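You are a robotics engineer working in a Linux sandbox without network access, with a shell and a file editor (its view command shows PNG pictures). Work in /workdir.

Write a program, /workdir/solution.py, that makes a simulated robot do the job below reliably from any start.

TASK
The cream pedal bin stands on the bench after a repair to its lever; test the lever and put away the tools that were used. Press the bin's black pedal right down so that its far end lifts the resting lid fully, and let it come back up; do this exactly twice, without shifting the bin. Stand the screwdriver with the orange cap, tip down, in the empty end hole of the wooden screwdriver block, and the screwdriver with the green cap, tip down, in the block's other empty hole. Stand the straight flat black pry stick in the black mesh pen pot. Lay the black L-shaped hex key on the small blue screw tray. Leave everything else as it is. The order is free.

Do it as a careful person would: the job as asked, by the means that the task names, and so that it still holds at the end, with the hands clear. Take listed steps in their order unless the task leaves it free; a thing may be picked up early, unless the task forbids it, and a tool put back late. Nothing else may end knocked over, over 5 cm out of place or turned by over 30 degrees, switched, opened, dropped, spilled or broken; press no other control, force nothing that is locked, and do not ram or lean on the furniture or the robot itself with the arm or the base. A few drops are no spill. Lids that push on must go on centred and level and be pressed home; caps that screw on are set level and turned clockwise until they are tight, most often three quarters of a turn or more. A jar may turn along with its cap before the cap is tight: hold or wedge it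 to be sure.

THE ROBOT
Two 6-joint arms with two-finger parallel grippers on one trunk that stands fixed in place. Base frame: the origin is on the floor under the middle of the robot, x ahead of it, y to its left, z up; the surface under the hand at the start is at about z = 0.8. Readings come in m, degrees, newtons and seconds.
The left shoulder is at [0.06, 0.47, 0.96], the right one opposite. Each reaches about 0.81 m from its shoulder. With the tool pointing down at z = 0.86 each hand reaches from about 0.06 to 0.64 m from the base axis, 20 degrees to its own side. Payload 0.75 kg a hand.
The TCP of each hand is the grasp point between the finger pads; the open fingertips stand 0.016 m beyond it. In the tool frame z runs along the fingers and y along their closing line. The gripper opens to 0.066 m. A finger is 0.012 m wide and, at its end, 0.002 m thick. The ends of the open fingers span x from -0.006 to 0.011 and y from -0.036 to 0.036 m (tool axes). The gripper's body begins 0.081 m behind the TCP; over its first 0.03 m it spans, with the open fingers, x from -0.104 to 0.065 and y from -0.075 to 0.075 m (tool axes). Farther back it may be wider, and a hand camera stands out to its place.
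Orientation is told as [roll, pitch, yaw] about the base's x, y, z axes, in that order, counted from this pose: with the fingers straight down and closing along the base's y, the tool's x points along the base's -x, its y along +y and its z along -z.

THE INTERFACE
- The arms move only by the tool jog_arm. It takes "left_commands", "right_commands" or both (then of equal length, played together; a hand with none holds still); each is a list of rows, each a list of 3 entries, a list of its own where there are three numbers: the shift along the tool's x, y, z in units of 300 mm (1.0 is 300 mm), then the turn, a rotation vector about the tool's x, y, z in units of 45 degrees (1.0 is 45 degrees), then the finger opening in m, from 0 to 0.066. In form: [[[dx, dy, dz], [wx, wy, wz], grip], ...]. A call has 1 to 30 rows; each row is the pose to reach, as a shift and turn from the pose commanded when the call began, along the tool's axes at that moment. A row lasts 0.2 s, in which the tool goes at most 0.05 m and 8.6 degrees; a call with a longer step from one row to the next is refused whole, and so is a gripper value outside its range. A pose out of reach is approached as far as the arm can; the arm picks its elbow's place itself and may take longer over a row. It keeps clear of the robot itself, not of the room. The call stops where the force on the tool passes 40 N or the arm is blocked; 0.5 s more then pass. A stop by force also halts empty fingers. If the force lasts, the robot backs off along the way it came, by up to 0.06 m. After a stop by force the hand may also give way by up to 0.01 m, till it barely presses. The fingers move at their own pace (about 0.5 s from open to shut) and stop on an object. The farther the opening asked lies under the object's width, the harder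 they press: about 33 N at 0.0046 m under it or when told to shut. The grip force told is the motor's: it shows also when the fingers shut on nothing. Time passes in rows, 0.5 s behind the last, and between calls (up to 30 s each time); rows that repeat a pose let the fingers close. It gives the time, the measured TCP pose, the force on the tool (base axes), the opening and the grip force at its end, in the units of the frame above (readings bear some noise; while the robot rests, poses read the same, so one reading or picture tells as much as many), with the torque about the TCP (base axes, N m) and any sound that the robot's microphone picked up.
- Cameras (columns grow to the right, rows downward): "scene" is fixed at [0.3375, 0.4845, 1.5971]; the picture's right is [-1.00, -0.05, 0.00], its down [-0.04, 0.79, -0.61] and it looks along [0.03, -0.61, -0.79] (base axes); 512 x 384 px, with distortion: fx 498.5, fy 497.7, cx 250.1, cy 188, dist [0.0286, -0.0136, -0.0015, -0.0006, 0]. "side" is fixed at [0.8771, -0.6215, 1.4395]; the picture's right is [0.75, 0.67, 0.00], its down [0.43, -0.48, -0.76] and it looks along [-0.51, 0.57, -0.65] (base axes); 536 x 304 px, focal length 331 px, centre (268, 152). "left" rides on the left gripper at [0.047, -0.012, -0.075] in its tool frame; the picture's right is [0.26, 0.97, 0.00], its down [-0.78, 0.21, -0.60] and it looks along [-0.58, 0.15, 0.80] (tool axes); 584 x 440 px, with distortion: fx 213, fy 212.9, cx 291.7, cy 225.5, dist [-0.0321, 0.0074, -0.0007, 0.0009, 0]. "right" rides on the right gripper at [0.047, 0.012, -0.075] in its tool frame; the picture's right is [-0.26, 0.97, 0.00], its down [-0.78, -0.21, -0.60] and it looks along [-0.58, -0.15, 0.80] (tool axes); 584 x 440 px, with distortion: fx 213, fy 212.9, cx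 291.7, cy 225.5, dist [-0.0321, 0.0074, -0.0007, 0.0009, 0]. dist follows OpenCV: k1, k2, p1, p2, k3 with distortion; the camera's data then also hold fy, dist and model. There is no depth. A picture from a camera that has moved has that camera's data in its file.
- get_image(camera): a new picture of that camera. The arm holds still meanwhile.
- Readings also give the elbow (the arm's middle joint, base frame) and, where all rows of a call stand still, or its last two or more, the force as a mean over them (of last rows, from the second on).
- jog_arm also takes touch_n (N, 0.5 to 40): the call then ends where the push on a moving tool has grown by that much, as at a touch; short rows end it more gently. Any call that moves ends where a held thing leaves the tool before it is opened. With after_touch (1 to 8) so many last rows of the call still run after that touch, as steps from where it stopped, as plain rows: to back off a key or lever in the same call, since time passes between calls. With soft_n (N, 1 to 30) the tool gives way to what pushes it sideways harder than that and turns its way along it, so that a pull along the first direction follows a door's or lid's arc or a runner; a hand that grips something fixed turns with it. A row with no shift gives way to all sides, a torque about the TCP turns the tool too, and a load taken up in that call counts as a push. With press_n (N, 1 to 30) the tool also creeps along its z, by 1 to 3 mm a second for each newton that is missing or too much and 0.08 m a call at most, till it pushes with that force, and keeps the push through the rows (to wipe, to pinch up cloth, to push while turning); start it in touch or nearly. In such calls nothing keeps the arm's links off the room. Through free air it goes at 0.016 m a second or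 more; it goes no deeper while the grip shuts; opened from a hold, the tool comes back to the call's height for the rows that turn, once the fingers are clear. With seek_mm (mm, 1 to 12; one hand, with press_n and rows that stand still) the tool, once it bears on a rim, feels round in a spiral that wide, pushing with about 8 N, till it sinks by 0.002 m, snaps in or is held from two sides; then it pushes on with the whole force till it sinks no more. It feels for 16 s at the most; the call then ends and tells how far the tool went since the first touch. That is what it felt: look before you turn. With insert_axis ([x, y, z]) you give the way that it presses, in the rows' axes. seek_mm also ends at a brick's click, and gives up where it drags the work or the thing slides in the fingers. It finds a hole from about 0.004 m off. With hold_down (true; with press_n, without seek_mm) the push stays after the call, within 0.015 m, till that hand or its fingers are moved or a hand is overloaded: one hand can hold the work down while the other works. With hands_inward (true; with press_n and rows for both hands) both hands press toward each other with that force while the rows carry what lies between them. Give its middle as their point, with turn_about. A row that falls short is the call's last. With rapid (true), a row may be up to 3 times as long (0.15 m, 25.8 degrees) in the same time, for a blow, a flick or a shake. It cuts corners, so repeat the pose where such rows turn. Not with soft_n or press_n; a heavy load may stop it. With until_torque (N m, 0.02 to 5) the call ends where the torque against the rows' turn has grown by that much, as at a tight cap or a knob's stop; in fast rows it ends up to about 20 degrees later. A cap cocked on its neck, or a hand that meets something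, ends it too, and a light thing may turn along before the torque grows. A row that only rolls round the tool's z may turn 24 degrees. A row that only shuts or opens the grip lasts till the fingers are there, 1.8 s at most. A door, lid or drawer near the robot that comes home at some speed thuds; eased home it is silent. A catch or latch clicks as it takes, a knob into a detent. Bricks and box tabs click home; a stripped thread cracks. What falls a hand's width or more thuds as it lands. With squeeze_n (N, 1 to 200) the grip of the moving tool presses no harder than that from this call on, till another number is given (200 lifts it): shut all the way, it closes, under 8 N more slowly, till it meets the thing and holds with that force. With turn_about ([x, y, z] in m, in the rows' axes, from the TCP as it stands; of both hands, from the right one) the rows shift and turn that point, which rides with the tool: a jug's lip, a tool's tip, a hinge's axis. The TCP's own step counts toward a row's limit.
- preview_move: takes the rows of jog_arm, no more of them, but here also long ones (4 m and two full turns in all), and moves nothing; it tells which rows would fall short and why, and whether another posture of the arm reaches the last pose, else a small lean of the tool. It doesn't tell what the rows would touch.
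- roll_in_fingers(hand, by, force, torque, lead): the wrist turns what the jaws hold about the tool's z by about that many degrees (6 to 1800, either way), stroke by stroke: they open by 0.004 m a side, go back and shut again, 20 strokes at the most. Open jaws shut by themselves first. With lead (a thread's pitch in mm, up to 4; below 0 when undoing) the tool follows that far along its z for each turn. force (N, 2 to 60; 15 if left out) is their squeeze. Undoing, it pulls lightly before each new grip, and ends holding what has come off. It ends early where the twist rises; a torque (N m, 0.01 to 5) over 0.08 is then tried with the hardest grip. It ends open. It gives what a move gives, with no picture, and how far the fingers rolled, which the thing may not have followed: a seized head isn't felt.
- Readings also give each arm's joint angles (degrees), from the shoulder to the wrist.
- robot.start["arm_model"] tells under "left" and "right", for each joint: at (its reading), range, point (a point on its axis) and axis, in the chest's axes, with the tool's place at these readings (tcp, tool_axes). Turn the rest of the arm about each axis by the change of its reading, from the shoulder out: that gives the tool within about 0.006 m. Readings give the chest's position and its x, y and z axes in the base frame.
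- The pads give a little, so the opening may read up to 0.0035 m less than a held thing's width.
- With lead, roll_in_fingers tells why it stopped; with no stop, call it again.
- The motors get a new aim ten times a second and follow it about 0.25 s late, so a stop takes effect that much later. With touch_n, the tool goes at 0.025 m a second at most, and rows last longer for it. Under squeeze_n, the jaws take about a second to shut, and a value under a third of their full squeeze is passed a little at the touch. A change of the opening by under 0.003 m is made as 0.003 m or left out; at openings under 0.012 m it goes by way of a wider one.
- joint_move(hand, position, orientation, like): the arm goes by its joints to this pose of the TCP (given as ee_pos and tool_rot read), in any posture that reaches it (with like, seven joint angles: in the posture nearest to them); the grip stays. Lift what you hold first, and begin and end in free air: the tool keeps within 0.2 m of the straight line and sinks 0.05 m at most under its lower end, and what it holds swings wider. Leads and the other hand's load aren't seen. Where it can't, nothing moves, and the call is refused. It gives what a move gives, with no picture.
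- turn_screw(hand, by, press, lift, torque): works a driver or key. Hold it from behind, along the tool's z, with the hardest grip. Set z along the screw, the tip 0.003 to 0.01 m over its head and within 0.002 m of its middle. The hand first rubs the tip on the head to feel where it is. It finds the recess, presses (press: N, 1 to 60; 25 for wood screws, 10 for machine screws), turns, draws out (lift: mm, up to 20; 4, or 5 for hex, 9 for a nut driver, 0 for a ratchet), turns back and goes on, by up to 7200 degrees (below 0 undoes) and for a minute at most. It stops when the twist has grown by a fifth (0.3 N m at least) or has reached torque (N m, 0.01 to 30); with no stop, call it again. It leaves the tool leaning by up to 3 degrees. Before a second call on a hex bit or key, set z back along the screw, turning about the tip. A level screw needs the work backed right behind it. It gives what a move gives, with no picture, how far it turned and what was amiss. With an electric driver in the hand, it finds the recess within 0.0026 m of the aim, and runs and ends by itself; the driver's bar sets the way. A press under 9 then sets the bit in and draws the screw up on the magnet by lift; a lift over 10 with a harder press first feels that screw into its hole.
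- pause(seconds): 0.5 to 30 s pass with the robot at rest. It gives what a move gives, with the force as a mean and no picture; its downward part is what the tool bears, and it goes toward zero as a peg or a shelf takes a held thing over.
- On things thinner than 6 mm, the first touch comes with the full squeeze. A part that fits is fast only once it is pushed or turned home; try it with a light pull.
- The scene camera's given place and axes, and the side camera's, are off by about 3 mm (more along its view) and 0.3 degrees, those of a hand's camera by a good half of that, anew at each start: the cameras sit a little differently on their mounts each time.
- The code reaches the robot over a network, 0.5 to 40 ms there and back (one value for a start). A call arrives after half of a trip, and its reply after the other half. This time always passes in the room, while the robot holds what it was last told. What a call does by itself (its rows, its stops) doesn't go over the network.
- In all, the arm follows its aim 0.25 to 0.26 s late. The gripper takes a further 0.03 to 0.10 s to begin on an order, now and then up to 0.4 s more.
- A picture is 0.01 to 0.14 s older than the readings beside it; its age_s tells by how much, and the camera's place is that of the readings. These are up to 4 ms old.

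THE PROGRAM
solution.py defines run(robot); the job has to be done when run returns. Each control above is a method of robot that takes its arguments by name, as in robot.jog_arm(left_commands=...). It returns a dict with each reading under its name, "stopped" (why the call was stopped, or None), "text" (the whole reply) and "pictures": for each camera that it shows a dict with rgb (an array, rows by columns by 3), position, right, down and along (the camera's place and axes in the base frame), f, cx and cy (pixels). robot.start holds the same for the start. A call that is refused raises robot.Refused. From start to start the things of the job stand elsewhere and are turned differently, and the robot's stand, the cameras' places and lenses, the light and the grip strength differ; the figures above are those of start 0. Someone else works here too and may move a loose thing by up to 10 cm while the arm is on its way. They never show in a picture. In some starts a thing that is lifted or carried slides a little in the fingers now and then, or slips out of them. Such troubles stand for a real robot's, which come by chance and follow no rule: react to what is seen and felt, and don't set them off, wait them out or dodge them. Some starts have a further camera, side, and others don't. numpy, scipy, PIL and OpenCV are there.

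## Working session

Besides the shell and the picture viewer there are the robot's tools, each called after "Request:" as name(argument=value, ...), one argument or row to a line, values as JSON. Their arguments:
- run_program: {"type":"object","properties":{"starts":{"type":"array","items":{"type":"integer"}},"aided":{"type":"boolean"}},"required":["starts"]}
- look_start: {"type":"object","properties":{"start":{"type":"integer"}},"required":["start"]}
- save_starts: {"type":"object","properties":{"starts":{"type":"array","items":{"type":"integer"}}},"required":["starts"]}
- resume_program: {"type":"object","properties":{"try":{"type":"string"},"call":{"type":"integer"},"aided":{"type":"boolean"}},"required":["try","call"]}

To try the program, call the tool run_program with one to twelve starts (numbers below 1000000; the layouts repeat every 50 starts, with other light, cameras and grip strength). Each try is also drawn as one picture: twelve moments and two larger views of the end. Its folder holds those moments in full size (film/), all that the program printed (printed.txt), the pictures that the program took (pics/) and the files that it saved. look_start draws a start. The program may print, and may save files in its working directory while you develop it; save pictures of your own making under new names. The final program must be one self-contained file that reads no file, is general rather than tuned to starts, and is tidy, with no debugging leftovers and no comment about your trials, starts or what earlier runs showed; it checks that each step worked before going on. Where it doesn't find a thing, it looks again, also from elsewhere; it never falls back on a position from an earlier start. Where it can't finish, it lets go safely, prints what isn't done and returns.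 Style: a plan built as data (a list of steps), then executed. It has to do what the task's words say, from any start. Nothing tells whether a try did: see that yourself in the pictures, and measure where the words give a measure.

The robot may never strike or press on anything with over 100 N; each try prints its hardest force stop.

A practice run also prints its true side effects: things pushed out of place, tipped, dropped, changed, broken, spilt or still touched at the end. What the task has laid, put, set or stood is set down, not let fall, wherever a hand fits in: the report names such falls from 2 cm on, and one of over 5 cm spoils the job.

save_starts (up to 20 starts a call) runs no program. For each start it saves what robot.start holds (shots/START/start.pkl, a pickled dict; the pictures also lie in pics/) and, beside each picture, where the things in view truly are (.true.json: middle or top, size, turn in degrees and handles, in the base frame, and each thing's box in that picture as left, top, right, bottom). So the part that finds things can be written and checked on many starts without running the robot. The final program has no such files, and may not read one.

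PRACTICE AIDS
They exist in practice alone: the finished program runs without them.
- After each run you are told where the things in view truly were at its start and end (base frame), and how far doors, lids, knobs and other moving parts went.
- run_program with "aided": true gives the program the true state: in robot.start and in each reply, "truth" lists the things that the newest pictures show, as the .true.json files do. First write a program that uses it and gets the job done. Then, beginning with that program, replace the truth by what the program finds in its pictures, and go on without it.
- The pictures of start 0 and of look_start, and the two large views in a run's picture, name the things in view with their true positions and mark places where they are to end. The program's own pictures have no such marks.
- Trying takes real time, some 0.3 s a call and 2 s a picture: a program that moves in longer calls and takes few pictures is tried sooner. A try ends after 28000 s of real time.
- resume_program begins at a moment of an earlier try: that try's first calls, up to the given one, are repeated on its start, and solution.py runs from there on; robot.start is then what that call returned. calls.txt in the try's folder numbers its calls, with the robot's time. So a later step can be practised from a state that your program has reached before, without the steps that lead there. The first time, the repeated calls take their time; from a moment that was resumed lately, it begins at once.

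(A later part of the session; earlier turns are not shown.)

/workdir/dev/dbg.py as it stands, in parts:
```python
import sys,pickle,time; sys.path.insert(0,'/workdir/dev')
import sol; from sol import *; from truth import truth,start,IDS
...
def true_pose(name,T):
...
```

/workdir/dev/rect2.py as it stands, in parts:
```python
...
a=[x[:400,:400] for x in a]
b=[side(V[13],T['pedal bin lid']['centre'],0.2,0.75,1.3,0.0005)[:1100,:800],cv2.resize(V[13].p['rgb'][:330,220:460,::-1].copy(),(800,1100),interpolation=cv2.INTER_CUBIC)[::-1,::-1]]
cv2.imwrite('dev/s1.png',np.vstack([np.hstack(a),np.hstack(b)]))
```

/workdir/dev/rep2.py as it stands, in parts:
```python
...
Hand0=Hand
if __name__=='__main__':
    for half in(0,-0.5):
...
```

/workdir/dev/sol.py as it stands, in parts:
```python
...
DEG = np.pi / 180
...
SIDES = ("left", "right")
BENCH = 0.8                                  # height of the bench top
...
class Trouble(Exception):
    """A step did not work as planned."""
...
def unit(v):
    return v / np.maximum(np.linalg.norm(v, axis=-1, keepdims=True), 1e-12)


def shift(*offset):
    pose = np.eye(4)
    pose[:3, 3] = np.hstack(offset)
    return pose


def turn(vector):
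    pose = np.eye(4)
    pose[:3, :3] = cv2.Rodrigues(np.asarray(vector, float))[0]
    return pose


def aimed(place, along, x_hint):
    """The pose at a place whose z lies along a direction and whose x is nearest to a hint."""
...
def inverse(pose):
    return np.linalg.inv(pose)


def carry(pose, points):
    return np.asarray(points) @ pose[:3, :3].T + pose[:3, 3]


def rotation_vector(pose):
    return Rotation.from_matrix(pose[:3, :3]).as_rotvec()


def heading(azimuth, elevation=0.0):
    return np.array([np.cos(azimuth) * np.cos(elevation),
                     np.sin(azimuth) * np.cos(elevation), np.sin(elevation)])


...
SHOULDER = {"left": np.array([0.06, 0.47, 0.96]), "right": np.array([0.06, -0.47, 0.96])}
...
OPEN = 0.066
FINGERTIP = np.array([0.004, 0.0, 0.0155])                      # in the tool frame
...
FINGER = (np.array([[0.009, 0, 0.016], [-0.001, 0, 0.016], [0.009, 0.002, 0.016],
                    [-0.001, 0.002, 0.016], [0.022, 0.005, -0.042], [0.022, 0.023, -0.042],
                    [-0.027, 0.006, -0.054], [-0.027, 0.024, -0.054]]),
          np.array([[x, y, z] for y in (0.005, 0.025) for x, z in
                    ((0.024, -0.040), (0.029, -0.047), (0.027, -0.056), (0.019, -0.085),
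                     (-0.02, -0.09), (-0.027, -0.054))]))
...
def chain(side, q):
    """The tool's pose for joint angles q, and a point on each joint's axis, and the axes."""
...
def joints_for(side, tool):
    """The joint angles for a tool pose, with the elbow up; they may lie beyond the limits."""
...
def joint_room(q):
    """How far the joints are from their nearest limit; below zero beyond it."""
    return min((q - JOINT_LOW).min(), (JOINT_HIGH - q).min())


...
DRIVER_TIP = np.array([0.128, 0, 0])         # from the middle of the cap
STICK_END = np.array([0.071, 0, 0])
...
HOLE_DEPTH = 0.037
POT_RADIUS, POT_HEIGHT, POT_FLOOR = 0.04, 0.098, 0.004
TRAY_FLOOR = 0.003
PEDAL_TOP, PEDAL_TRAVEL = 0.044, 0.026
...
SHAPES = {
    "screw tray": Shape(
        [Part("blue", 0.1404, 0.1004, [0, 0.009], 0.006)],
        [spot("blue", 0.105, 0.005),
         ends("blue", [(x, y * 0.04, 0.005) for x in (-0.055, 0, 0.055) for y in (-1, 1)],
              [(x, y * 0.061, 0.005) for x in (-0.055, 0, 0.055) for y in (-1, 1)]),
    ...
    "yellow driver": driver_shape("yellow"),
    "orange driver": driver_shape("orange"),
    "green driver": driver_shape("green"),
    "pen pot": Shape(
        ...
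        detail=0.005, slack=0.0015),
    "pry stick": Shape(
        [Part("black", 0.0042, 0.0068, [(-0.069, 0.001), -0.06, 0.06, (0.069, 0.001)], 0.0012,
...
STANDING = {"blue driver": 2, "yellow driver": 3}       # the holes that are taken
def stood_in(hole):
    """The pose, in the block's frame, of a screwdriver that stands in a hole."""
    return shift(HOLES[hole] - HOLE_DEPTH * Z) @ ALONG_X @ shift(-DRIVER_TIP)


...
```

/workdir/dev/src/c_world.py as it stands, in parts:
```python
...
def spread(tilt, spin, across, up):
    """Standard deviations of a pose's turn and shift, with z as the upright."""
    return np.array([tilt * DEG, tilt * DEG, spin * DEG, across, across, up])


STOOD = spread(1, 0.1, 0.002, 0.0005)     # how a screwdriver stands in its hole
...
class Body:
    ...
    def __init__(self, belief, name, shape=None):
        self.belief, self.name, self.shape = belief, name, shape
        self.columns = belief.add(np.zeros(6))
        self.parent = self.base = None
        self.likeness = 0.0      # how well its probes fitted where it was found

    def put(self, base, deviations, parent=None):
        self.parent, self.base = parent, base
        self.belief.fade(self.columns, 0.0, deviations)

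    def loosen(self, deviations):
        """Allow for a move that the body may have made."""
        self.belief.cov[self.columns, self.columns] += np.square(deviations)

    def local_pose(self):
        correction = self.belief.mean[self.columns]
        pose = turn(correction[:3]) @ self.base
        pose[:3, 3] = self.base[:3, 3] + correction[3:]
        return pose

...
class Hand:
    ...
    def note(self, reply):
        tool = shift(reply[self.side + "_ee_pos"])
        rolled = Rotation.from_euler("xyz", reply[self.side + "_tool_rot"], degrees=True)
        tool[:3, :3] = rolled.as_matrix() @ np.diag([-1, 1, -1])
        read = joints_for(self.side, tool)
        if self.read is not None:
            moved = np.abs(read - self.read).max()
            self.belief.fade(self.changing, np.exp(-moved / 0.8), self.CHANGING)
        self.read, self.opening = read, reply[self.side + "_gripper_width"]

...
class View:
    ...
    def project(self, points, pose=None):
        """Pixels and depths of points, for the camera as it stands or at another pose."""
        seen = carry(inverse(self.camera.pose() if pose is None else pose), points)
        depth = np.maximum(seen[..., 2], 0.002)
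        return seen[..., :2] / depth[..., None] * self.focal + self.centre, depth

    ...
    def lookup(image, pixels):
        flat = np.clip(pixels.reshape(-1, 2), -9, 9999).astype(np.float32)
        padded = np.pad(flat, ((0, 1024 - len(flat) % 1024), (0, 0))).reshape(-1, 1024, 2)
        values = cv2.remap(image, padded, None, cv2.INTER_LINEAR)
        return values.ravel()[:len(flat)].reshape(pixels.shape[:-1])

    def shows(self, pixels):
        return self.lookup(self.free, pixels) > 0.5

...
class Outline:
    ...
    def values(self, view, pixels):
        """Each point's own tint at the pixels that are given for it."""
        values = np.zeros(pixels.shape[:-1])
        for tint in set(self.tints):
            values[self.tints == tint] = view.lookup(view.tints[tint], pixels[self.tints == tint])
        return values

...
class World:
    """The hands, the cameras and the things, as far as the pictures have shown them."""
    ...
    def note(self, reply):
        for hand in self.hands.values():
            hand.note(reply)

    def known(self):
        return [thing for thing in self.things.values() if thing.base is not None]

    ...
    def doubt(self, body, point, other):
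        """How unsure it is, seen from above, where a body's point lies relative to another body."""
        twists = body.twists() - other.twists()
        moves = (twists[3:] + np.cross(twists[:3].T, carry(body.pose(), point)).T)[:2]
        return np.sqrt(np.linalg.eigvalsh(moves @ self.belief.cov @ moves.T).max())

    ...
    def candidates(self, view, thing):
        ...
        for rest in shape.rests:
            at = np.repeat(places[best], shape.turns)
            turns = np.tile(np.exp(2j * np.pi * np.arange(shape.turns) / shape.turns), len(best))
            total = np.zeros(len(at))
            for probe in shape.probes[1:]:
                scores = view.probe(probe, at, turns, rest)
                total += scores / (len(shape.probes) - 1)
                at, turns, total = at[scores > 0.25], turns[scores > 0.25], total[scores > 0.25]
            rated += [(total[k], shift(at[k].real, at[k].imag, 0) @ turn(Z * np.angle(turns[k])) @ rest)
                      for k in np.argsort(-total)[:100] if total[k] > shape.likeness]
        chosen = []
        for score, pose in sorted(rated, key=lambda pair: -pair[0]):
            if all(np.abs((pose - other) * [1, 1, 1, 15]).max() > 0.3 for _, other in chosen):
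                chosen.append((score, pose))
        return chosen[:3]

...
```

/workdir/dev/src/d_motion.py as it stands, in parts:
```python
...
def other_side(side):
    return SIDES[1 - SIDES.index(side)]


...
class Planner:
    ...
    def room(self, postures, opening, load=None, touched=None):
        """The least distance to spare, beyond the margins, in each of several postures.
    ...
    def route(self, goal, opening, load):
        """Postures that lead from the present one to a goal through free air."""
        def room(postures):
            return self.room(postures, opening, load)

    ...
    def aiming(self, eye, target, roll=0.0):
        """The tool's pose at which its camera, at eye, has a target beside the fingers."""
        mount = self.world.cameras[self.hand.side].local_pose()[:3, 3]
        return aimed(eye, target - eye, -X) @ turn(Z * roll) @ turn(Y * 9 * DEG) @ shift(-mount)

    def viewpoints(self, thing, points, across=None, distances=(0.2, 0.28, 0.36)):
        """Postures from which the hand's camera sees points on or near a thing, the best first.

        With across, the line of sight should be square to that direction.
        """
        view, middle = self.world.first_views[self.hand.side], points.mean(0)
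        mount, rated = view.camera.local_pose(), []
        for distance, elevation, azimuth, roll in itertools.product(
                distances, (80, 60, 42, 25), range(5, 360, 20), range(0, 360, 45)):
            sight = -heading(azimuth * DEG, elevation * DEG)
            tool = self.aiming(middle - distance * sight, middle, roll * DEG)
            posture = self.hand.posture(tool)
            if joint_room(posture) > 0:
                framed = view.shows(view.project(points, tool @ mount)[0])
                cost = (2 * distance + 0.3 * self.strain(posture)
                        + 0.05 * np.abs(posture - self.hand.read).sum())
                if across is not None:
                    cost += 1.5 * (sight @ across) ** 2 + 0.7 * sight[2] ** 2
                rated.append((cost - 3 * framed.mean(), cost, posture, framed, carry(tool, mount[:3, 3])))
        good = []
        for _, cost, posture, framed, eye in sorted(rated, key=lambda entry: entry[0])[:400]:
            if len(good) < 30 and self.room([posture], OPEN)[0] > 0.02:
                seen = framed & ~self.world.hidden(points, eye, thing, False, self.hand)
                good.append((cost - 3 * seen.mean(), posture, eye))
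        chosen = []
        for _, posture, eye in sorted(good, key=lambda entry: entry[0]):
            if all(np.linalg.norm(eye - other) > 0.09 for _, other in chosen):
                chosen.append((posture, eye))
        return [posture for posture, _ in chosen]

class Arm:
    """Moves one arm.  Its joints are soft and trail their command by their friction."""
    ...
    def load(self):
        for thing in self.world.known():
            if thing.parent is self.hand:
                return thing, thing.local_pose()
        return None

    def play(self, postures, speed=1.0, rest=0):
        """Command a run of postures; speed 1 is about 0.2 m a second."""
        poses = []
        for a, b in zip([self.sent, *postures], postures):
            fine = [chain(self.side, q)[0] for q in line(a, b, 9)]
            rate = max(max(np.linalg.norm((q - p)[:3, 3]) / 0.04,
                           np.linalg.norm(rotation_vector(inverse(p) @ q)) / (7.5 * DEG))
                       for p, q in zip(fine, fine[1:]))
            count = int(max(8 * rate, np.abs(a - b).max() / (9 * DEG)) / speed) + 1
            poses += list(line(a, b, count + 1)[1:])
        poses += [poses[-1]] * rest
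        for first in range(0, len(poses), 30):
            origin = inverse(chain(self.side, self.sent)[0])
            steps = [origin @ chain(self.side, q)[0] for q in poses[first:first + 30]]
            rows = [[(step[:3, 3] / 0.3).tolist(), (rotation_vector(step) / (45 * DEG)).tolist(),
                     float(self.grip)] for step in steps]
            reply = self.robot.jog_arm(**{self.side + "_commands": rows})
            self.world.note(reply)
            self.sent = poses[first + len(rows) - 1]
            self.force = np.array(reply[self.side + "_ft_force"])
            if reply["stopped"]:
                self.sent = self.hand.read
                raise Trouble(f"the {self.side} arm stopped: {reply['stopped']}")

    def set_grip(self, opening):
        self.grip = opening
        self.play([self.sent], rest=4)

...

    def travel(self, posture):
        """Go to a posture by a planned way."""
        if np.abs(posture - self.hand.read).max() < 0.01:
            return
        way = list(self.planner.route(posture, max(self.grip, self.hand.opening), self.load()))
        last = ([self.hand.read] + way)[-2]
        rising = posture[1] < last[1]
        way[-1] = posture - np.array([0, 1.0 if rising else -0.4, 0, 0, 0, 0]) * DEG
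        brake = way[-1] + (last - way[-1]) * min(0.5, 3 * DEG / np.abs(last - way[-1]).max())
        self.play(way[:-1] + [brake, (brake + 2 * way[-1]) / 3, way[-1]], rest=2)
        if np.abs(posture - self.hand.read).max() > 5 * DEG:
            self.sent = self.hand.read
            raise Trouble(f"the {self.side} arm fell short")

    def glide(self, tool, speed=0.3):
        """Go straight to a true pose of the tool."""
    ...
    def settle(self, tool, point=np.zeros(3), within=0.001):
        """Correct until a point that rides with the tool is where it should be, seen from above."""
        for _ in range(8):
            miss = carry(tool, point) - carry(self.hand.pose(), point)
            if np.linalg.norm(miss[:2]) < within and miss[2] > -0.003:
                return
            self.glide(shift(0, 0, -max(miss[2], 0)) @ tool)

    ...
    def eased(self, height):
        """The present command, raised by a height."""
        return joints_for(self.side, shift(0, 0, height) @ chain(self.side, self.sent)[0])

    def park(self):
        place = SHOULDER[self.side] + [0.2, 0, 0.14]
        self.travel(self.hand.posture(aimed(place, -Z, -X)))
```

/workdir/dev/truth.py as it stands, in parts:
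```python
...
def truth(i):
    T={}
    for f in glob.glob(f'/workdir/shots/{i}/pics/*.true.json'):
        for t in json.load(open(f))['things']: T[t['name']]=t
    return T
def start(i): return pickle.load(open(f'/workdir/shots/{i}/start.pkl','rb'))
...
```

```bash
cd /workdir/dev/src; cat > e_job.py <<'E'

# ---------------------------------------------------------------- looking and handling

# For a look over the bench: the hand, the y of its camera, and the x and y that it aims at.
OUTLOOKS = [("right", -0.13, 0.33, -0.13), ("right", -0.16, 0.53, -0.08),
            ("right", -0.36, 0.40, -0.36), ("left", 0.10, 0.33, 0.08),
            ("left", 0.14, 0.50, 0.14), ("left", 0.28, 0.38, 0.28),
            ("left", 0.42, 0.42, 0.44), ("left", -0.02, 0.42, -0.02),
            ("right", -0.02, 0.27, 0.0), ("right", -0.26, 0.30, -0.26),
            ("right", -0.30, 0.56, -0.28), ("right", -0.50, 0.42, -0.52)]
FIRST_OUTLOOKS = 6
PICK_RISE = 0.07         # how far over a thing the hand stops for a look
PICK_PLAY = 0.012        # how much wider than the thing the fingers come down
RELEASE_PLAY = 0.008
GRIPPED = np.array([2 * DEG, 4 * DEG, 1.5 * DEG, 0.003, 0.0006, 0.002])      # in the tool frame
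SLID = np.array([0.3 * DEG, 4 * DEG, 0.3 * DEG, 0.003, 0.0001, 0.002])


def has_moved(before, after):
    return (np.linalg.norm((after - before)[:3, 3]) > 0.015
            or np.linalg.norm(rotation_vector(after @ inverse(before))) > 12 * DEG)


class Job:
    """Both arms and the cameras, and what the steps of the plan have in common."""

    def __init__(self, robot):
        self.robot, self.world = robot, World()
        robot.attach(self)  # DEBUG
        self.world.note(robot.start)
        self.things = self.world.things
        self.arms = {side: Arm(robot, self.world, side) for side in SIDES}
        self.latest = self.taken_from = None
        for side in SIDES:
            self.world.see(self.world.view(side, robot.start["pictures"][side]))

    def view(self, camera):
        return self.world.view(camera, self.robot.get_image(camera=camera)["pictures"][camera])

    def look(self, arm):
        self.latest = self.view(arm.side)
        return self.world.see(self.latest)

    def other(self, arm):
        return self.arms[other_side(arm.side)]

    def look_out(self, side, eye_y, *target):
        """Look over a part of the bench, if that hand is free and can get there."""
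        arm = self.arms[side]
        tool = arm.planner.aiming(np.array([0.25, eye_y, 1.13]), np.array([*target, BENCH]))
        posture = arm.hand.posture(tool)
        if not arm.load() and joint_room(posture) > 0:
            self.other(arm).park()
            if arm.planner.room([posture], OPEN)[0] > 0:
                arm.travel(posture, OPEN)
                self.look(arm)

    def find(self, *things):
        """Look round for those of the things whose place isn't known."""
        for thing in things:
            outlooks = OUTLOOKS[::-1] if thing.base is None else sorted(
                OUTLOOKS, key=lambda outlook: np.linalg.norm(outlook[2:] - thing.pose()[:2, 3]))
            for outlook in outlooks:
                if not thing.likeness:
                    self.look_out(*outlook)
            if not thing.likeness:
                raise Trouble(f"the {thing.name} was not found")

    def inspect(self, arm, thing, points, across=None):
        """Look at points by a thing from one viewpoint after another; yields what is seen."""
        for posture in arm.planner.viewpoints(thing, points, arm.load(), across)[:3]:
            arm.travel(posture, OPEN)
            yield self.look(arm)

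    def take(self, arm, thing, grasp, widths):
        """Pick a thing up with the tool at a pose in its frame; gives whether it was there."""
        expected = thing.pose()
        arm.travel(arm.hand.posture(shift(PICK_RISE * Z) @ expected @ grasp), OPEN)
        for height in (0.03, 0.012):
            if thing.name not in self.look(arm):
                thing.disbelieve()
            if not thing.likeness or has_moved(expected, thing.pose()):
                arm.rise()
                return False
            arm.glide(shift(height * Z) @ thing.pose() @ grasp)
        arm.set_grip(widths[1] + PICK_PLAY)
        tool = thing.pose() @ grasp
        arm.settle(shift(0.012 * Z) @ tool, FINGERTIP)
        height, borne = arm.lower(tool, FINGERTIP, 0.012)
        if not borne or height > 0.008:
            raise Trouble(f"the fingers did not reach the bench beside the {thing.name}")
        arm.set_grip(0.0)
        print("   grip", arm.hand.opening, "height", height)  # DEBUG
        if not widths[0] < arm.hand.opening < widths[1]:
            arm.set_grip(widths[1] + PICK_PLAY)
            thing.likeness = 0.0
            raise Trouble(f"the fingers did not close on the {thing.name}")
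        self.taken_from = arm.hand.pose()
        thing.put(inverse(grasp), GRIPPED, arm.hand)
        arm.glide(shift(0.03 * Z) @ arm.hand.pose())
        self.check_hold(arm, thing)
        return True

    def check_hold(self, arm, thing):
        """See how a thing lies in the fingers by now; gives the names of all that is seen."""
        if arm.hand.opening < 0.0015:
            raise Trouble(f"the {thing.name} has left the fingers")
        thing.loosen(SLID)
        return self.look(arm)

    def let_go(self, arm, thing, parent=None):
        """Open the fingers a little and draw them away from a thing."""
        pose = inverse(parent.pose()) @ thing.pose() if parent else thing.pose()
        thing.put(pose, spread(3, 3, 0.003, 0.003), parent)
        arm.set_grip(min(arm.hand.opening + RELEASE_PLAY, OPEN))
        arm.glide(arm.hand.pose() @ shift(-0.035 * Z))

    def recover(self):
        """After a trouble, lay down what is held and lift the hands clear."""
        for arm in self.arms.values():
            if arm.load():
                thing = arm.load()[0]
                if arm.hand.opening > 0.0015:
                    arm.rise()
                    arm.travel(arm.hand.posture(shift(0.04 * Z) @ self.taken_from))
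                    arm.lower(self.taken_from, FINGERTIP, 0.008)
                self.let_go(arm, thing)
                thing.likeness = 0.0
            arm.rise()
E
cat > f_steps.py <<'E'

# ---------------------------------------------------------------- the kinds of steps

@dataclass
class Step:
    words: str
    done = False


class Survey(Step):
    def do(self, job):
        for outlook in OUTLOOKS[:FIRST_OUTLOOKS]:
            job.look_out(*outlook)
        self.done = True


class Park(Step):
    def do(self, job):
        for arm in job.arms.values():
            arm.park()
        self.done = True


class PressPedal(Step):
    """Press the pedal right down with shut fingers, and let it come up again."""
    point = np.array([-0.006, 0, PEDAL_TOP])

    def best_press(self, job, pedal_bin):
        """The arm, and the tool's pose in the bin's frame at which it just touches the pedal."""
        presses, dislikes = [], []
        for azimuth, tilt, roll in itertools.product(range(-60, 61, 20), (20, 30, 40, 50), (0, 180)):
            along = heading(azimuth * DEG, (tilt - 90) * DEG)
            presses.append(aimed(self.point, along, -Z) @ turn(Z * roll * DEG) @ shift(-FINGERTIP))
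            dislikes.append(tilt / 60 + abs(azimuth) / 150)
        tools = [pedal_bin.pose() @ shift(-PEDAL_TRAVEL * Z) @ press for press in presses]
        costs = np.array([dislikes + arm.planner.costs(tools, PEDAL_TRAVEL + PICK_RISE, 0, pedal_bin)
                          for arm in job.arms.values()])
        if np.isinf(costs.min()):
            raise Trouble("no hand can get at the pedal")
        side, best = np.unravel_index(np.argmin(costs), costs.shape)
        print("   press cost %.2f" % costs.min(), SIDES[side])  # DEBUG
        return job.arms[SIDES[side]], presses[best]

    def do(self, job):
        pedal_bin = job.things["bin"]
        job.find(pedal_bin)
        arm, press = self.best_press(job, pedal_bin)
        job.other(arm).park()
        expected = pedal_bin.pose()
        arm.travel(arm.hand.posture(shift(PICK_RISE * Z) @ expected @ press), OPEN)
        if "bin" not in job.look(arm) or has_moved(expected, pedal_bin.pose()):
            raise Trouble("the pedal is not where it was seen")
        arm.set_grip(0.0)
        tool = pedal_bin.pose() @ press
        arm.settle(shift(0.012 * Z) @ tool, FINGERTIP, 0.002)
        job.view("scene")
        arm.glide(shift(0.008 * Z) @ tool)
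        heights = []
        for _ in range(30):
            arm.play([arm.eased(-0.003)])
            heights.append((carry(arm.hand.pose(), FINGERTIP) - carry(tool, FINGERTIP))[2])
            lag = (chain(arm.side, arm.hand.read)[0] - chain(arm.side, arm.sent)[0])[:3, 3]
            print("      press", np.round((carry(arm.hand.pose(), FINGERTIP) - carry(tool, FINGERTIP)) * 1000, 1), arm.force, np.round(lag * 1000, 1), np.round((arm.hand.read - arm.sent) / DEG, 2))  # DEBUG
            if len(heights) > 3 and heights[-1] < -0.018 and heights[-4] - heights[-1] < 0.002:
                break
        job.view("scene")
        self.done = True
        arm.glide(shift(0.03 * Z) @ tool, 0.1)
        job.view("scene")
        job.robot.pause(seconds=2)
        job.view("scene")
        arm.glide(shift(PICK_RISE * Z) @ tool)


@dataclass
class PutAway(Step):
    """Take a slim tool from the bench and set it down in or on its home.

    Each kind of tool tells:
    holds      where along its x it may be gripped, which way the fingers lean there, and a cost
    leans      those leans in degrees, each with a cost
    rolls      the leans to the side that are allowed
    widths     the least and the greatest opening of the fingers on it
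    heights    how far over its goal it stops for a look
    aim        how well its place over its home has to be known then
    """
    thing: str
    home: str

    def grasps(self, thing):
        """Poses of the tool, in the thing's frame, with a fingertip on the bench; and costs."""
        pose = thing.pose()
        half = (self.widths[1] + PICK_PLAY) / 2
        corners = np.vstack([FINGER[0][:2] + half * Y, FINGER[0][:2] - half * Y])
        for (place, sense, first), (lean, second), roll, flip in itertools.product(
                self.holds, self.leans, self.rolls, (-1, 1)):
            axis = unit(pose[:3, 0] * [1, 1, 0]) * sense
            tool = (shift(carry(pose, place * X)) @ turn(axis * roll * DEG)
                    @ aimed(np.zeros(3), axis * np.tan(lean * DEG) - Z, axis * flip)
                    @ shift(-FINGERTIP[0] * X))
            tool = tool @ shift((BENCH - carry(tool, corners)[:, 2].min()) / tool[2, 2] * Z)
            yield inverse(pose) @ tool, first + second + abs(roll) / 20 + self.blind * (flip > 0)

    def best_spot(self, arm, thing, held, home):
        """The cost and the pose, in the home's frame, of the handiest way to set it down."""
        spots, dislikes = zip(*self.spots(home, held))
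        tools = [home.pose() @ spot @ inverse(held) for spot in spots]
        costs = dislikes + arm.planner.costs(tools, self.heights[0], self.widths[1] + RELEASE_PLAY,
                                             home, (thing, held))
        return costs.min(), spots[np.argmin(costs)]

    def best_grasp(self, job, thing, home):
        grasps, dislikes = zip(*self.grasps(thing))
        options, best = [], (np.inf,)
        for arm in job.arms.values():
            costs = dislikes + arm.planner.costs([thing.pose() @ grasp for grasp in grasps],
                                                 PICK_RISE, self.widths[1] + PICK_PLAY, thing)
            options += [(cost, arm, grasp) for cost, grasp in zip(costs, grasps)]
        for cost, arm, grasp in sorted(options, key=lambda option: option[0]):
            if cost < best[0]:
                cost += self.best_spot(arm, thing, inverse(grasp), home)[0]
                best = min(best, (cost, arm, grasp), key=lambda option: option[0])
        if np.isinf(best[0]):
            raise Trouble(f"no hand can get at the {thing.name}")
        print("   grasp cost %.2f" % best[0], best[1].side, np.round(best[2][:3, 2], 2), np.round(best[2][:3, 0], 2), np.round(best[2][:3, 3], 3))  # DEBUG
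        return best[1:]

    def pick_up(self, job, thing, home):
        for _ in range(4):
            job.find(home, thing)
            arm, grasp = self.best_grasp(job, thing, home)
            job.other(arm).park()
            if job.take(arm, thing, grasp, self.widths):
                return arm
        raise Trouble(f"the {thing.name} is not where it was seen")

    def prepare(self, job, arm, home):
        """Find out what else has to be known about the home."""

    def line_up(self, job, arm, thing, home, spot):
        """Look until it is sure where the thing is over its home; gives whether it is."""
        lead = self.lead(thing.local_pose())
        points = np.vstack([carry(thing.pose(), [lead, np.zeros(3)]), carry(home.pose() @ spot, [lead])
                            + self.mouth * Z])
        sights = job.inspect(job.other(arm), thing, points, arm.hand.pose()[:3, 2])
        shown = set()
        for seen in itertools.chain([job.check_hold(arm, thing)], sights):
            shown |= seen
            print("   doubt %.1f" % (1000 * job.world.doubt(thing, lead, home)), shown)  # DEBUG
            if not home.likeness:
                break
            if {thing.name, home.name} <= shown and job.world.doubt(thing, lead, home) < self.aim:
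                return True
        return False

    def bring(self, job, arm, thing, home):
        """Carry the thing to its home and lower it there; gives whether it is borne there."""
        job.find(home)
        self.prepare(job, arm, home)
        cost, spot = self.best_spot(arm, thing, thing.local_pose(), home)
        print("   spot cost %.2f" % cost)  # DEBUG
        if np.isinf(cost):
            raise Trouble(f"the hand can't bring the {thing.name} to the {home.name}")
        expected, lead = home.pose(), self.lead(thing.local_pose())

        def goal(height):
            return shift(height * Z) @ home.pose() @ spot @ inverse(thing.local_pose())

        arm.travel(arm.hand.posture(goal(self.heights[0])))
        for height in self.heights:
            arm.glide(goal(height))
            if not self.line_up(job, arm, thing, home, spot) or has_moved(expected, home.pose()):
                return False
            arm.settle(goal(height), carry(thing.local_pose(), lead), self.aim / 2)
        return self.sink(arm, goal(0), carry(thing.local_pose(), lead))

    def sink(self, arm, tool, lead):
        arm.glide(shift(0.01 * Z) @ tool, 0.2)
        height, borne = arm.lower(tool, lead, 0.01)
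        return borne and height < 0.008

    def do(self, job):
        thing, home = job.things[self.thing], job.things[self.home]
        arm = self.pick_up(job, thing, home)
        for _ in range(4):
            if self.bring(job, arm, thing, home):
                break
            arm.rise()
        else:
            raise Trouble(f"the {thing.name} could not be set down in its place")
        job.let_go(arm, thing, home)
        self.done = True
        arm.set_grip(OPEN)
        print("   after", job.look(arm), np.round(thing.local_pose()[:3, 3], 4))  # DEBUG


@dataclass
class StandDriver(PutAway):
    hole: int
    holds = ((0.03, 1, 0.0), (0.02, 1, 0.1), (0.042, 1, 0.1))
    leans = ((30, 0.0), (18, 0.2), (5, 0.5))
    rolls = (0, -14, 14)
    blind = 0.8
    widths = (0.0105, 0.0145)
    heights = (HOLE_DEPTH + 0.025, HOLE_DEPTH + 0.007)
    aim = 0.0012
    mouth = HOLE_DEPTH

    def lead(self, held):
        return DRIVER_TIP

    def spots(self, home, held):
        for spin in range(0, 360, 10):
            yield stood_in(self.hole) @ turn(X * spin * DEG), 0.0

    def sink(self, arm, tool, lead):
        height, borne = arm.lower(tool, lead, 0.008)
        return borne and height < 0.015


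class StandStick(PutAway):
    holds = tuple((sense * back, -sense, cost) for sense in (1, -1)
                  for back, cost in ((0.054, 0.0), (0.046, 0.2)))
    leans = ((0, 0.0), (12, 0.1), (24, 0.5))
    rolls = (0,)
    blind = 0.5
    widths = (0.003, 0.0075)
    heights = (POT_HEIGHT + 0.025,)
    aim = 0.004
    mouth = POT_HEIGHT

    def lead(self, held):
        """The end that is farther from the fingers."""
        return -np.sign(inverse(held)[0, 3]) * STICK_END

    def spots(self, home, held):
        foot = self.lead(held)
        fingers = inverse(held)[:3, 2]
        upright = inverse(aimed(foot, -foot, fingers))
        for azimuth, lean in itertools.product(range(0, 360, 15), (24, 14)):
            offset = 0.022 - POT_HEIGHT * np.tan(lean * DEG)
            yield (turn(Z * azimuth * DEG) @ shift(offset, 0, POT_FLOOR) @ turn(Y * lean * DEG)
                   @ upright, (24 - lean) / 50)


class LayKey(PutAway):
    holds = ((0.012, 1, 0.0), (0.0, 1, 0.1), (0.024, 1, 0.1), (-0.015, 1, 0.4))
    leans = ((0, 0.0), (-14, 0.4), (14, 0.4))
    rolls = (0,)
    blind = 0.0
    widths = (0.002, 0.0065)
    heights = (0.06, 0.03)
    aim = 0.002
    mouth = 0.0
    half = 1             # the side of the tray that is empty

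    def lead(self, held):
        return np.zeros(3)

    def prepare(self, job, arm, home):
        """Tell the tray's empty half from the one that holds the screws."""
        grid = np.mgrid[-0.062:0.0621:0.001, 0.006:0.0431:0.001, TRAY_FLOOR:1].reshape(3, -1).T
        corners = [(x, y, 0) for x in (-0.07, 0, 0.07) for y in (-0.05, 0, 0.05)]
        for shown in job.inspect(arm, home, carry(home.pose(), corners)):
            if home.name in shown:
                view, clutter = job.latest, {}
                for half in (1, -1):
                    pixels = view.project(carry(home.pose(), grid * [1, half, 1]))[0]
                    blue = view.lookup(view.tints["blue"], pixels[view.shows(pixels)])
                    clutter[half] = np.sum(blue < 0.6 * np.median(blue))
                print("   clutter", clutter)  # DEBUG
                self.half = min(clutter, key=clutter.get)
                return
        raise Trouble("the screw tray could not be seen")

    def spots(self, home, held):
        lying = SHAPES[self.thing].rests[int(held[2, 2] > 0)]
        slant = turn(-Z * np.arctan2(0.033, 0.092)) @ shift(-0.0014, -0.0005, 0)
        for way in (0, np.pi):
            yield (shift(0, self.half * 0.0242, TRAY_FLOOR - BENCH) @ turn(Z * way) @ lying @ slant,
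                   0.0)


PLAN = [
    Survey("look over the bench"),
    PressPedal("press the pedal the first time"),
    PressPedal("press the pedal the second time"),
    LayKey("lay the hex key on the screw tray", "hex key", "screw tray"),
    StandDriver("stand the green screwdriver in the inner hole", "green driver", "block", 1),
    StandDriver("stand the orange screwdriver in the end hole", "orange driver", "block", 0),
    StandStick("stand the pry stick in the pen pot", "pry stick", "pen pot"),
    Park("take the hands clear"),
]
ROUNDS = 4


def run(robot):
    job = Job(robot)
    for step in PLAN:
        step.done = False
    for _ in range(ROUNDS):
        for step in PLAN:
            if not step.done:
                try:
                    print("==", step.words)  # DEBUG
                    step.do(job)
                except (Trouble, robot.Refused) as trouble:
                    print(f"Trouble while trying to {step.words}: {trouble}.")
                    job.recover()
    for step in PLAN:
        if not step.done:
            print(f"Not done: {step.words}.")
E
python - <<'E'
s=open('d_motion.py').read()
s=s.replace("def viewpoints(self, thing, points, across=None, distances=(0.2, 0.28, 0.36)):","def viewpoints(self, thing, points, load, across):")
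s=s.replace("distances, (80, 60, 42, 25)","(0.2, 0.28, 0.36), (80, 60, 42, 25)")
s=s.replace("self.room([posture], OPEN)[0] > 0.02","self.room([posture], OPEN, load)[0] > 0.02")
s=s.replace('''    def travel(self, posture):
        """Go to a posture by a planned way."""
        if np.abs(posture - self.hand.read).max() < 0.01:
            return
        way = list(self.planner.route(posture, max(self.grip, self.hand.opening), self.load()))
''','''    def travel(self, posture, opening=OPEN):
        """Go to a posture by a planned way; empty fingers open toward the end of it."""
        grip = self.grip if self.load() else opening
        if np.abs(posture - self.hand.read).max() < 0.03 and grip == self.grip:
            return
        way = list(self.planner.route(posture, max(grip, self.hand.opening), self.load()))
        self.grip = grip
''')
s=s.replace('''    def park(self):
        place = SHOULDER[self.side] + [0.2, 0, 0.14]
        self.travel(self.hand.posture(aimed(place, -Z, -X)))
''','''    def rise(self):
        """Lift the hand straight out of wherever it is."""
        tool = shift(np.clip(BENCH + 0.2 - self.hand.pose()[2, 3], 0, 0.06) * Z) @ self.hand.pose()
        if joint_room(self.hand.posture(tool)) > -5 * DEG:
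            self.glide(tool)

    def park(self):
        """Get out of the other arm's way, unless the hand holds something."""
        place = SHOULDER[self.side] + [0.2, 0, 0.14]
        if not self.load():
            self.travel(self.hand.posture(aimed(place, -Z, -X)))
''')
open('d_motion.py','w').write(s)
s=open('c_world.py').read()
s=s.replace('''        self.likeness = 0.0      # how well its probes fitted where it was found
''','''        self.likeness = 0.0      # how well its probes fitted where it was found
        self.mistakes = []       # places where a close look did not show it
''')
s=s.replace('''    def loosen(self''','''    def disbelieve(self):
        self.likeness = 0.0
        self.mistakes.append(self.pose()[:3, 3])

    def loosen(self''')
s=s.replace('''            rated += [(total[k]''','''            for place in thing.mistakes:
                total -= 0.12 * (np.abs(at - complex(*place[:2])) < 0.015)
            rated += [(total[k]''')
open('c_world.py','w').write(s)
E
cd ..; cat > build.sh <<'E'
#!/bin/bash
# dev build: sol.py (module) and ../solution.py (recorder wrapper)
cd /workdir/dev/src; cat a_*.py b_*.py c_*.py d_*.py e_*.py f_*.py > /workdir/dev/sol.py
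cat /workdir/dev/sol.py /workdir/dev/rec_tail.py > /workdir/solution.py
E
cat > rec_tail.py <<'E'


class Recorder:
    def __init__(self, robot):
        self.robot, self.start, self.Refused = robot, robot.start, robot.Refused
        self.log, self.words, self.pics = [("start", {}, robot.start)], [], 0

    def __getattr__(self, name):
        def call(**kw):
            o = getattr(self.robot, name)(**kw)
            self.log.append((name, kw, o))
            if o.get("stopped"):
                print("   STOP", o["text"][:600])
            return o
        return call

    def attach(self, job):
        w = job.world
        self.job = job

        def log(view, thing, vis, found):
            n = thing.name[:4]
            if vis is None:
                self.words.append(f'?{n}{"+" if found else "-"}{thing.likeness:.2f}')
            elif vis >= 0.12:
                d = getattr(w, "debug", [0] * 6)
                self.words.append(f'{n} {vis:.1f}/{d[5]:.1f}/{d[3]:.0f}{"" if found else "!!"}')
        w.debug_log = log
        see = w.see

        def seeing(view, *a, **k):
            self.words.clear()
            r = see(view, *a, **k)
            print(f"   [{len(self.log) - 1}] {view.camera.name}", " ".join(self.words))
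            if hasattr(self, "on_view"):
                self.on_view(w, view, len(self.log) - 1)
            return r
        w.see = seeing


real_run = run


def run(robot):
    import pickle
    np.set_printoptions(suppress=True, linewidth=200)
    rec = Recorder(robot)
    try:
        real_run(rec)
    finally:
        pickle.dump(rec.log, open("log.pkl", "wb"))
E
cat > mock.py <<'E'
from dbg import *; import io,contextlib,traceback
class Mock:
    class Refused(Exception): pass
    def __init__(s,i):
        s.i=i; s.T=truth(i); s.start=start(i); s.calls=0; s.rows=0; s.pics=0; s.q={}; s.g={h:OPEN for h in SIDES}
        w=World(); w.note(s.start); s.q={h:w.hands[h].read for h in SIDES}; s.width={h:OPEN for h in SIDES}
    def attach(s,job):
        s.job=job; w=job.world
        for n,t in w.things.items():
            if n in STANDING: t.put(stood_in(STANDING[n]),STOOD,w.things['block'])
            else: t.put(true_pose(n,s.T),spread(0,0,0,0)); t.likeness=1
        b=w.things['bin']; d=np.array(s.T['pedal bin lid']['centre'][:2])-b.pose()[:2,3]; b.base=shift(b.pose()[:3,3])@turn(Z*np.arctan2(d[1],d[0]))
        s.looks=0
        def see(v): s.looks+=1; return set(w.things)
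        w.see=see; w.doubt=lambda *a:0.0015*(s.looks-s.mark<2); s.mark=0
        ch=job.check_hold
        def check(*a): s.mark=s.looks; return ch(*a)
        job.check_hold=check
        def view(c):
            s.pics+=1; return w.first_views.get(c)
        job.view=view
        for arm in job.arms.values():
            def lower(tool,point,beyond,step=0.002,arm=arm): arm.glide(tool); return 0.0,True
            arm.lower=lower; arm.lag_toward=lambda p:np.zeros(6)
    def reply(s):
        o={'stopped':None}
        for h in SIDES:
            t=chain(h,s.q[h])[0]; o[h+'_ee_pos']=t[:3,3]; o[h+'_tool_rot']=Rotation.from_matrix(t[:3,:3]@np.diag([-1,1,-1])).as_euler('xyz',degrees=True); o[h+'_gripper_width']=s.width[h]; o[h+'_ft_force']=[0,0,0]
        return o
    def pause(s,seconds): return s.reply()
    def jog_arm(s,**kw):
        (k,rows),=kw.items(); h=k.split('_')[0]; t0=chain(h,s.q[h])[0]; prev=np.eye(4); s.calls+=1; s.rows+=len(rows)
        for d,r,g in rows:
            st=shift(np.array(d)*.3)@turn(np.array(r)*45*DEG)
            assert np.linalg.norm((st-prev)[:3,3])<.05 and np.linalg.norm(rotation_vector(inverse(prev)@st))<8.6*DEG
            if np.linalg.norm(np.array(r)*45-rotation_vector(prev)/DEG)>25: print('  WRAP',r,file=sys.stderr)
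            prev=st
        s.q[h]=joints_for(h,t0@st)
        if g>0: s.width[h]=g
        elif s.width[h]>0.0135:
            p=carry(chain(h,s.q[h])[0],FINGERTIP); s.width[h]=0 if p[2]>0.83 else 0.013 if s.width[h]>0.024 else 0.005
        return s.reply()
if __name__=='__main__':
    for i in (map(int,sys.argv[1:])):
        m=Mock(i); out=io.StringIO(); t0=time.time()
        try:
            with contextlib.redirect_stdout(out): sol.run(m)
        except Exception: out.write(traceback.format_exc())
        L=[l for l in out.getvalue().splitlines() if not l.startswith(('      ','==','   doubt','   after','   grip','   clutter'))or 'Error' in l]
        print(i,'%.0fs'%(time.time()-t0),m.calls,m.rows,m.pics,'|'.join(l.strip()[:int(os.environ.get('W',25))] if 'cost' in l else '\n  '+l for l in L) ,flush=True)
E
sed -i 's/^import sys,pickle,time;/import sys,pickle,time,os;/' dbg.py; ./build.sh; OMP_NUM_THREADS=1 W=100 python mock.py 0
```

```text
0 0s 0 0 0 
  Traceback (most recent call last):|
    File "/workdir/dev/mock.py", line 47, in <module>|
      with contextlib.redirect_stdout(out): sol.run(m)|
    File "/workdir/dev/sol.py", line 1461, in run|
      job = Job(robot)|
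    File "/workdir/dev/sol.py", line 1063, in __init__|
      robot.attach(self)  # DEBUG|
    File "/workdir/dev/mock.py", line 22, in attach|
      for arm in job.arms.values():|
  AttributeError: 'Job' object has no attribute 'arms'
```

```bash
cd /workdir/dev; python - <<'E'
s=open('src/e_job.py').read()
s=s.replace("        robot.attach(self)  # DEBUG\n","")
s=s.replace("        self.latest = self.taken_from = None\n","        self.latest = self.taken_from = None\n        robot.attach(self)  # DEBUG\n")
open('src/e_job.py','w').write(s)
E
./build.sh; wc -l src/*; OMP_NUM_THREADS=1 W=100 python mock.py 0
```

```text
  146 src/a_geometry.py
  170 src/b_shapes.py
  450 src/c_world.py
  268 src/d_motion.py
  129 src/e_job.py
  312 src/f_steps.py
 1475 total
0 6s 152 891 44 press cost 1.26 left|press cost 1.26 left|grasp cost 0.00 right [ 0.  0. -1.] [ 1. -0.  0.] [0. 0. 0.]|spot cost 0.00|grasp cost 0.30 right [ 0.5  0.  -0.9] [-0.9  0.  -0.5] [0. 0. 0.]|spot cost 0.29|grasp cost 0.41 right [ 0.5  0.  -0.9] [-0.9  0.  -0.5] [0. 0. 0.]|spot cost 0.40|
  Trouble while trying to stand the pry stick in the pen pot: no hand can get at the pry stick.|grasp cost 0.57 left [ 0.  0. -1.] [-1.  0.  0.] [-0.1  0.   0. ]|spot cost 0.23  WRAP [-1.0246922418076478, -0.007053172774068264, 3.8618666961106607]
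  WRAP [-0.04112789725615066, -0.005799553995276474, -3.8559724977262575]
  WRAP [-0.3121701334917155, 1.7043819016545934, 3.4964700280112977]
```

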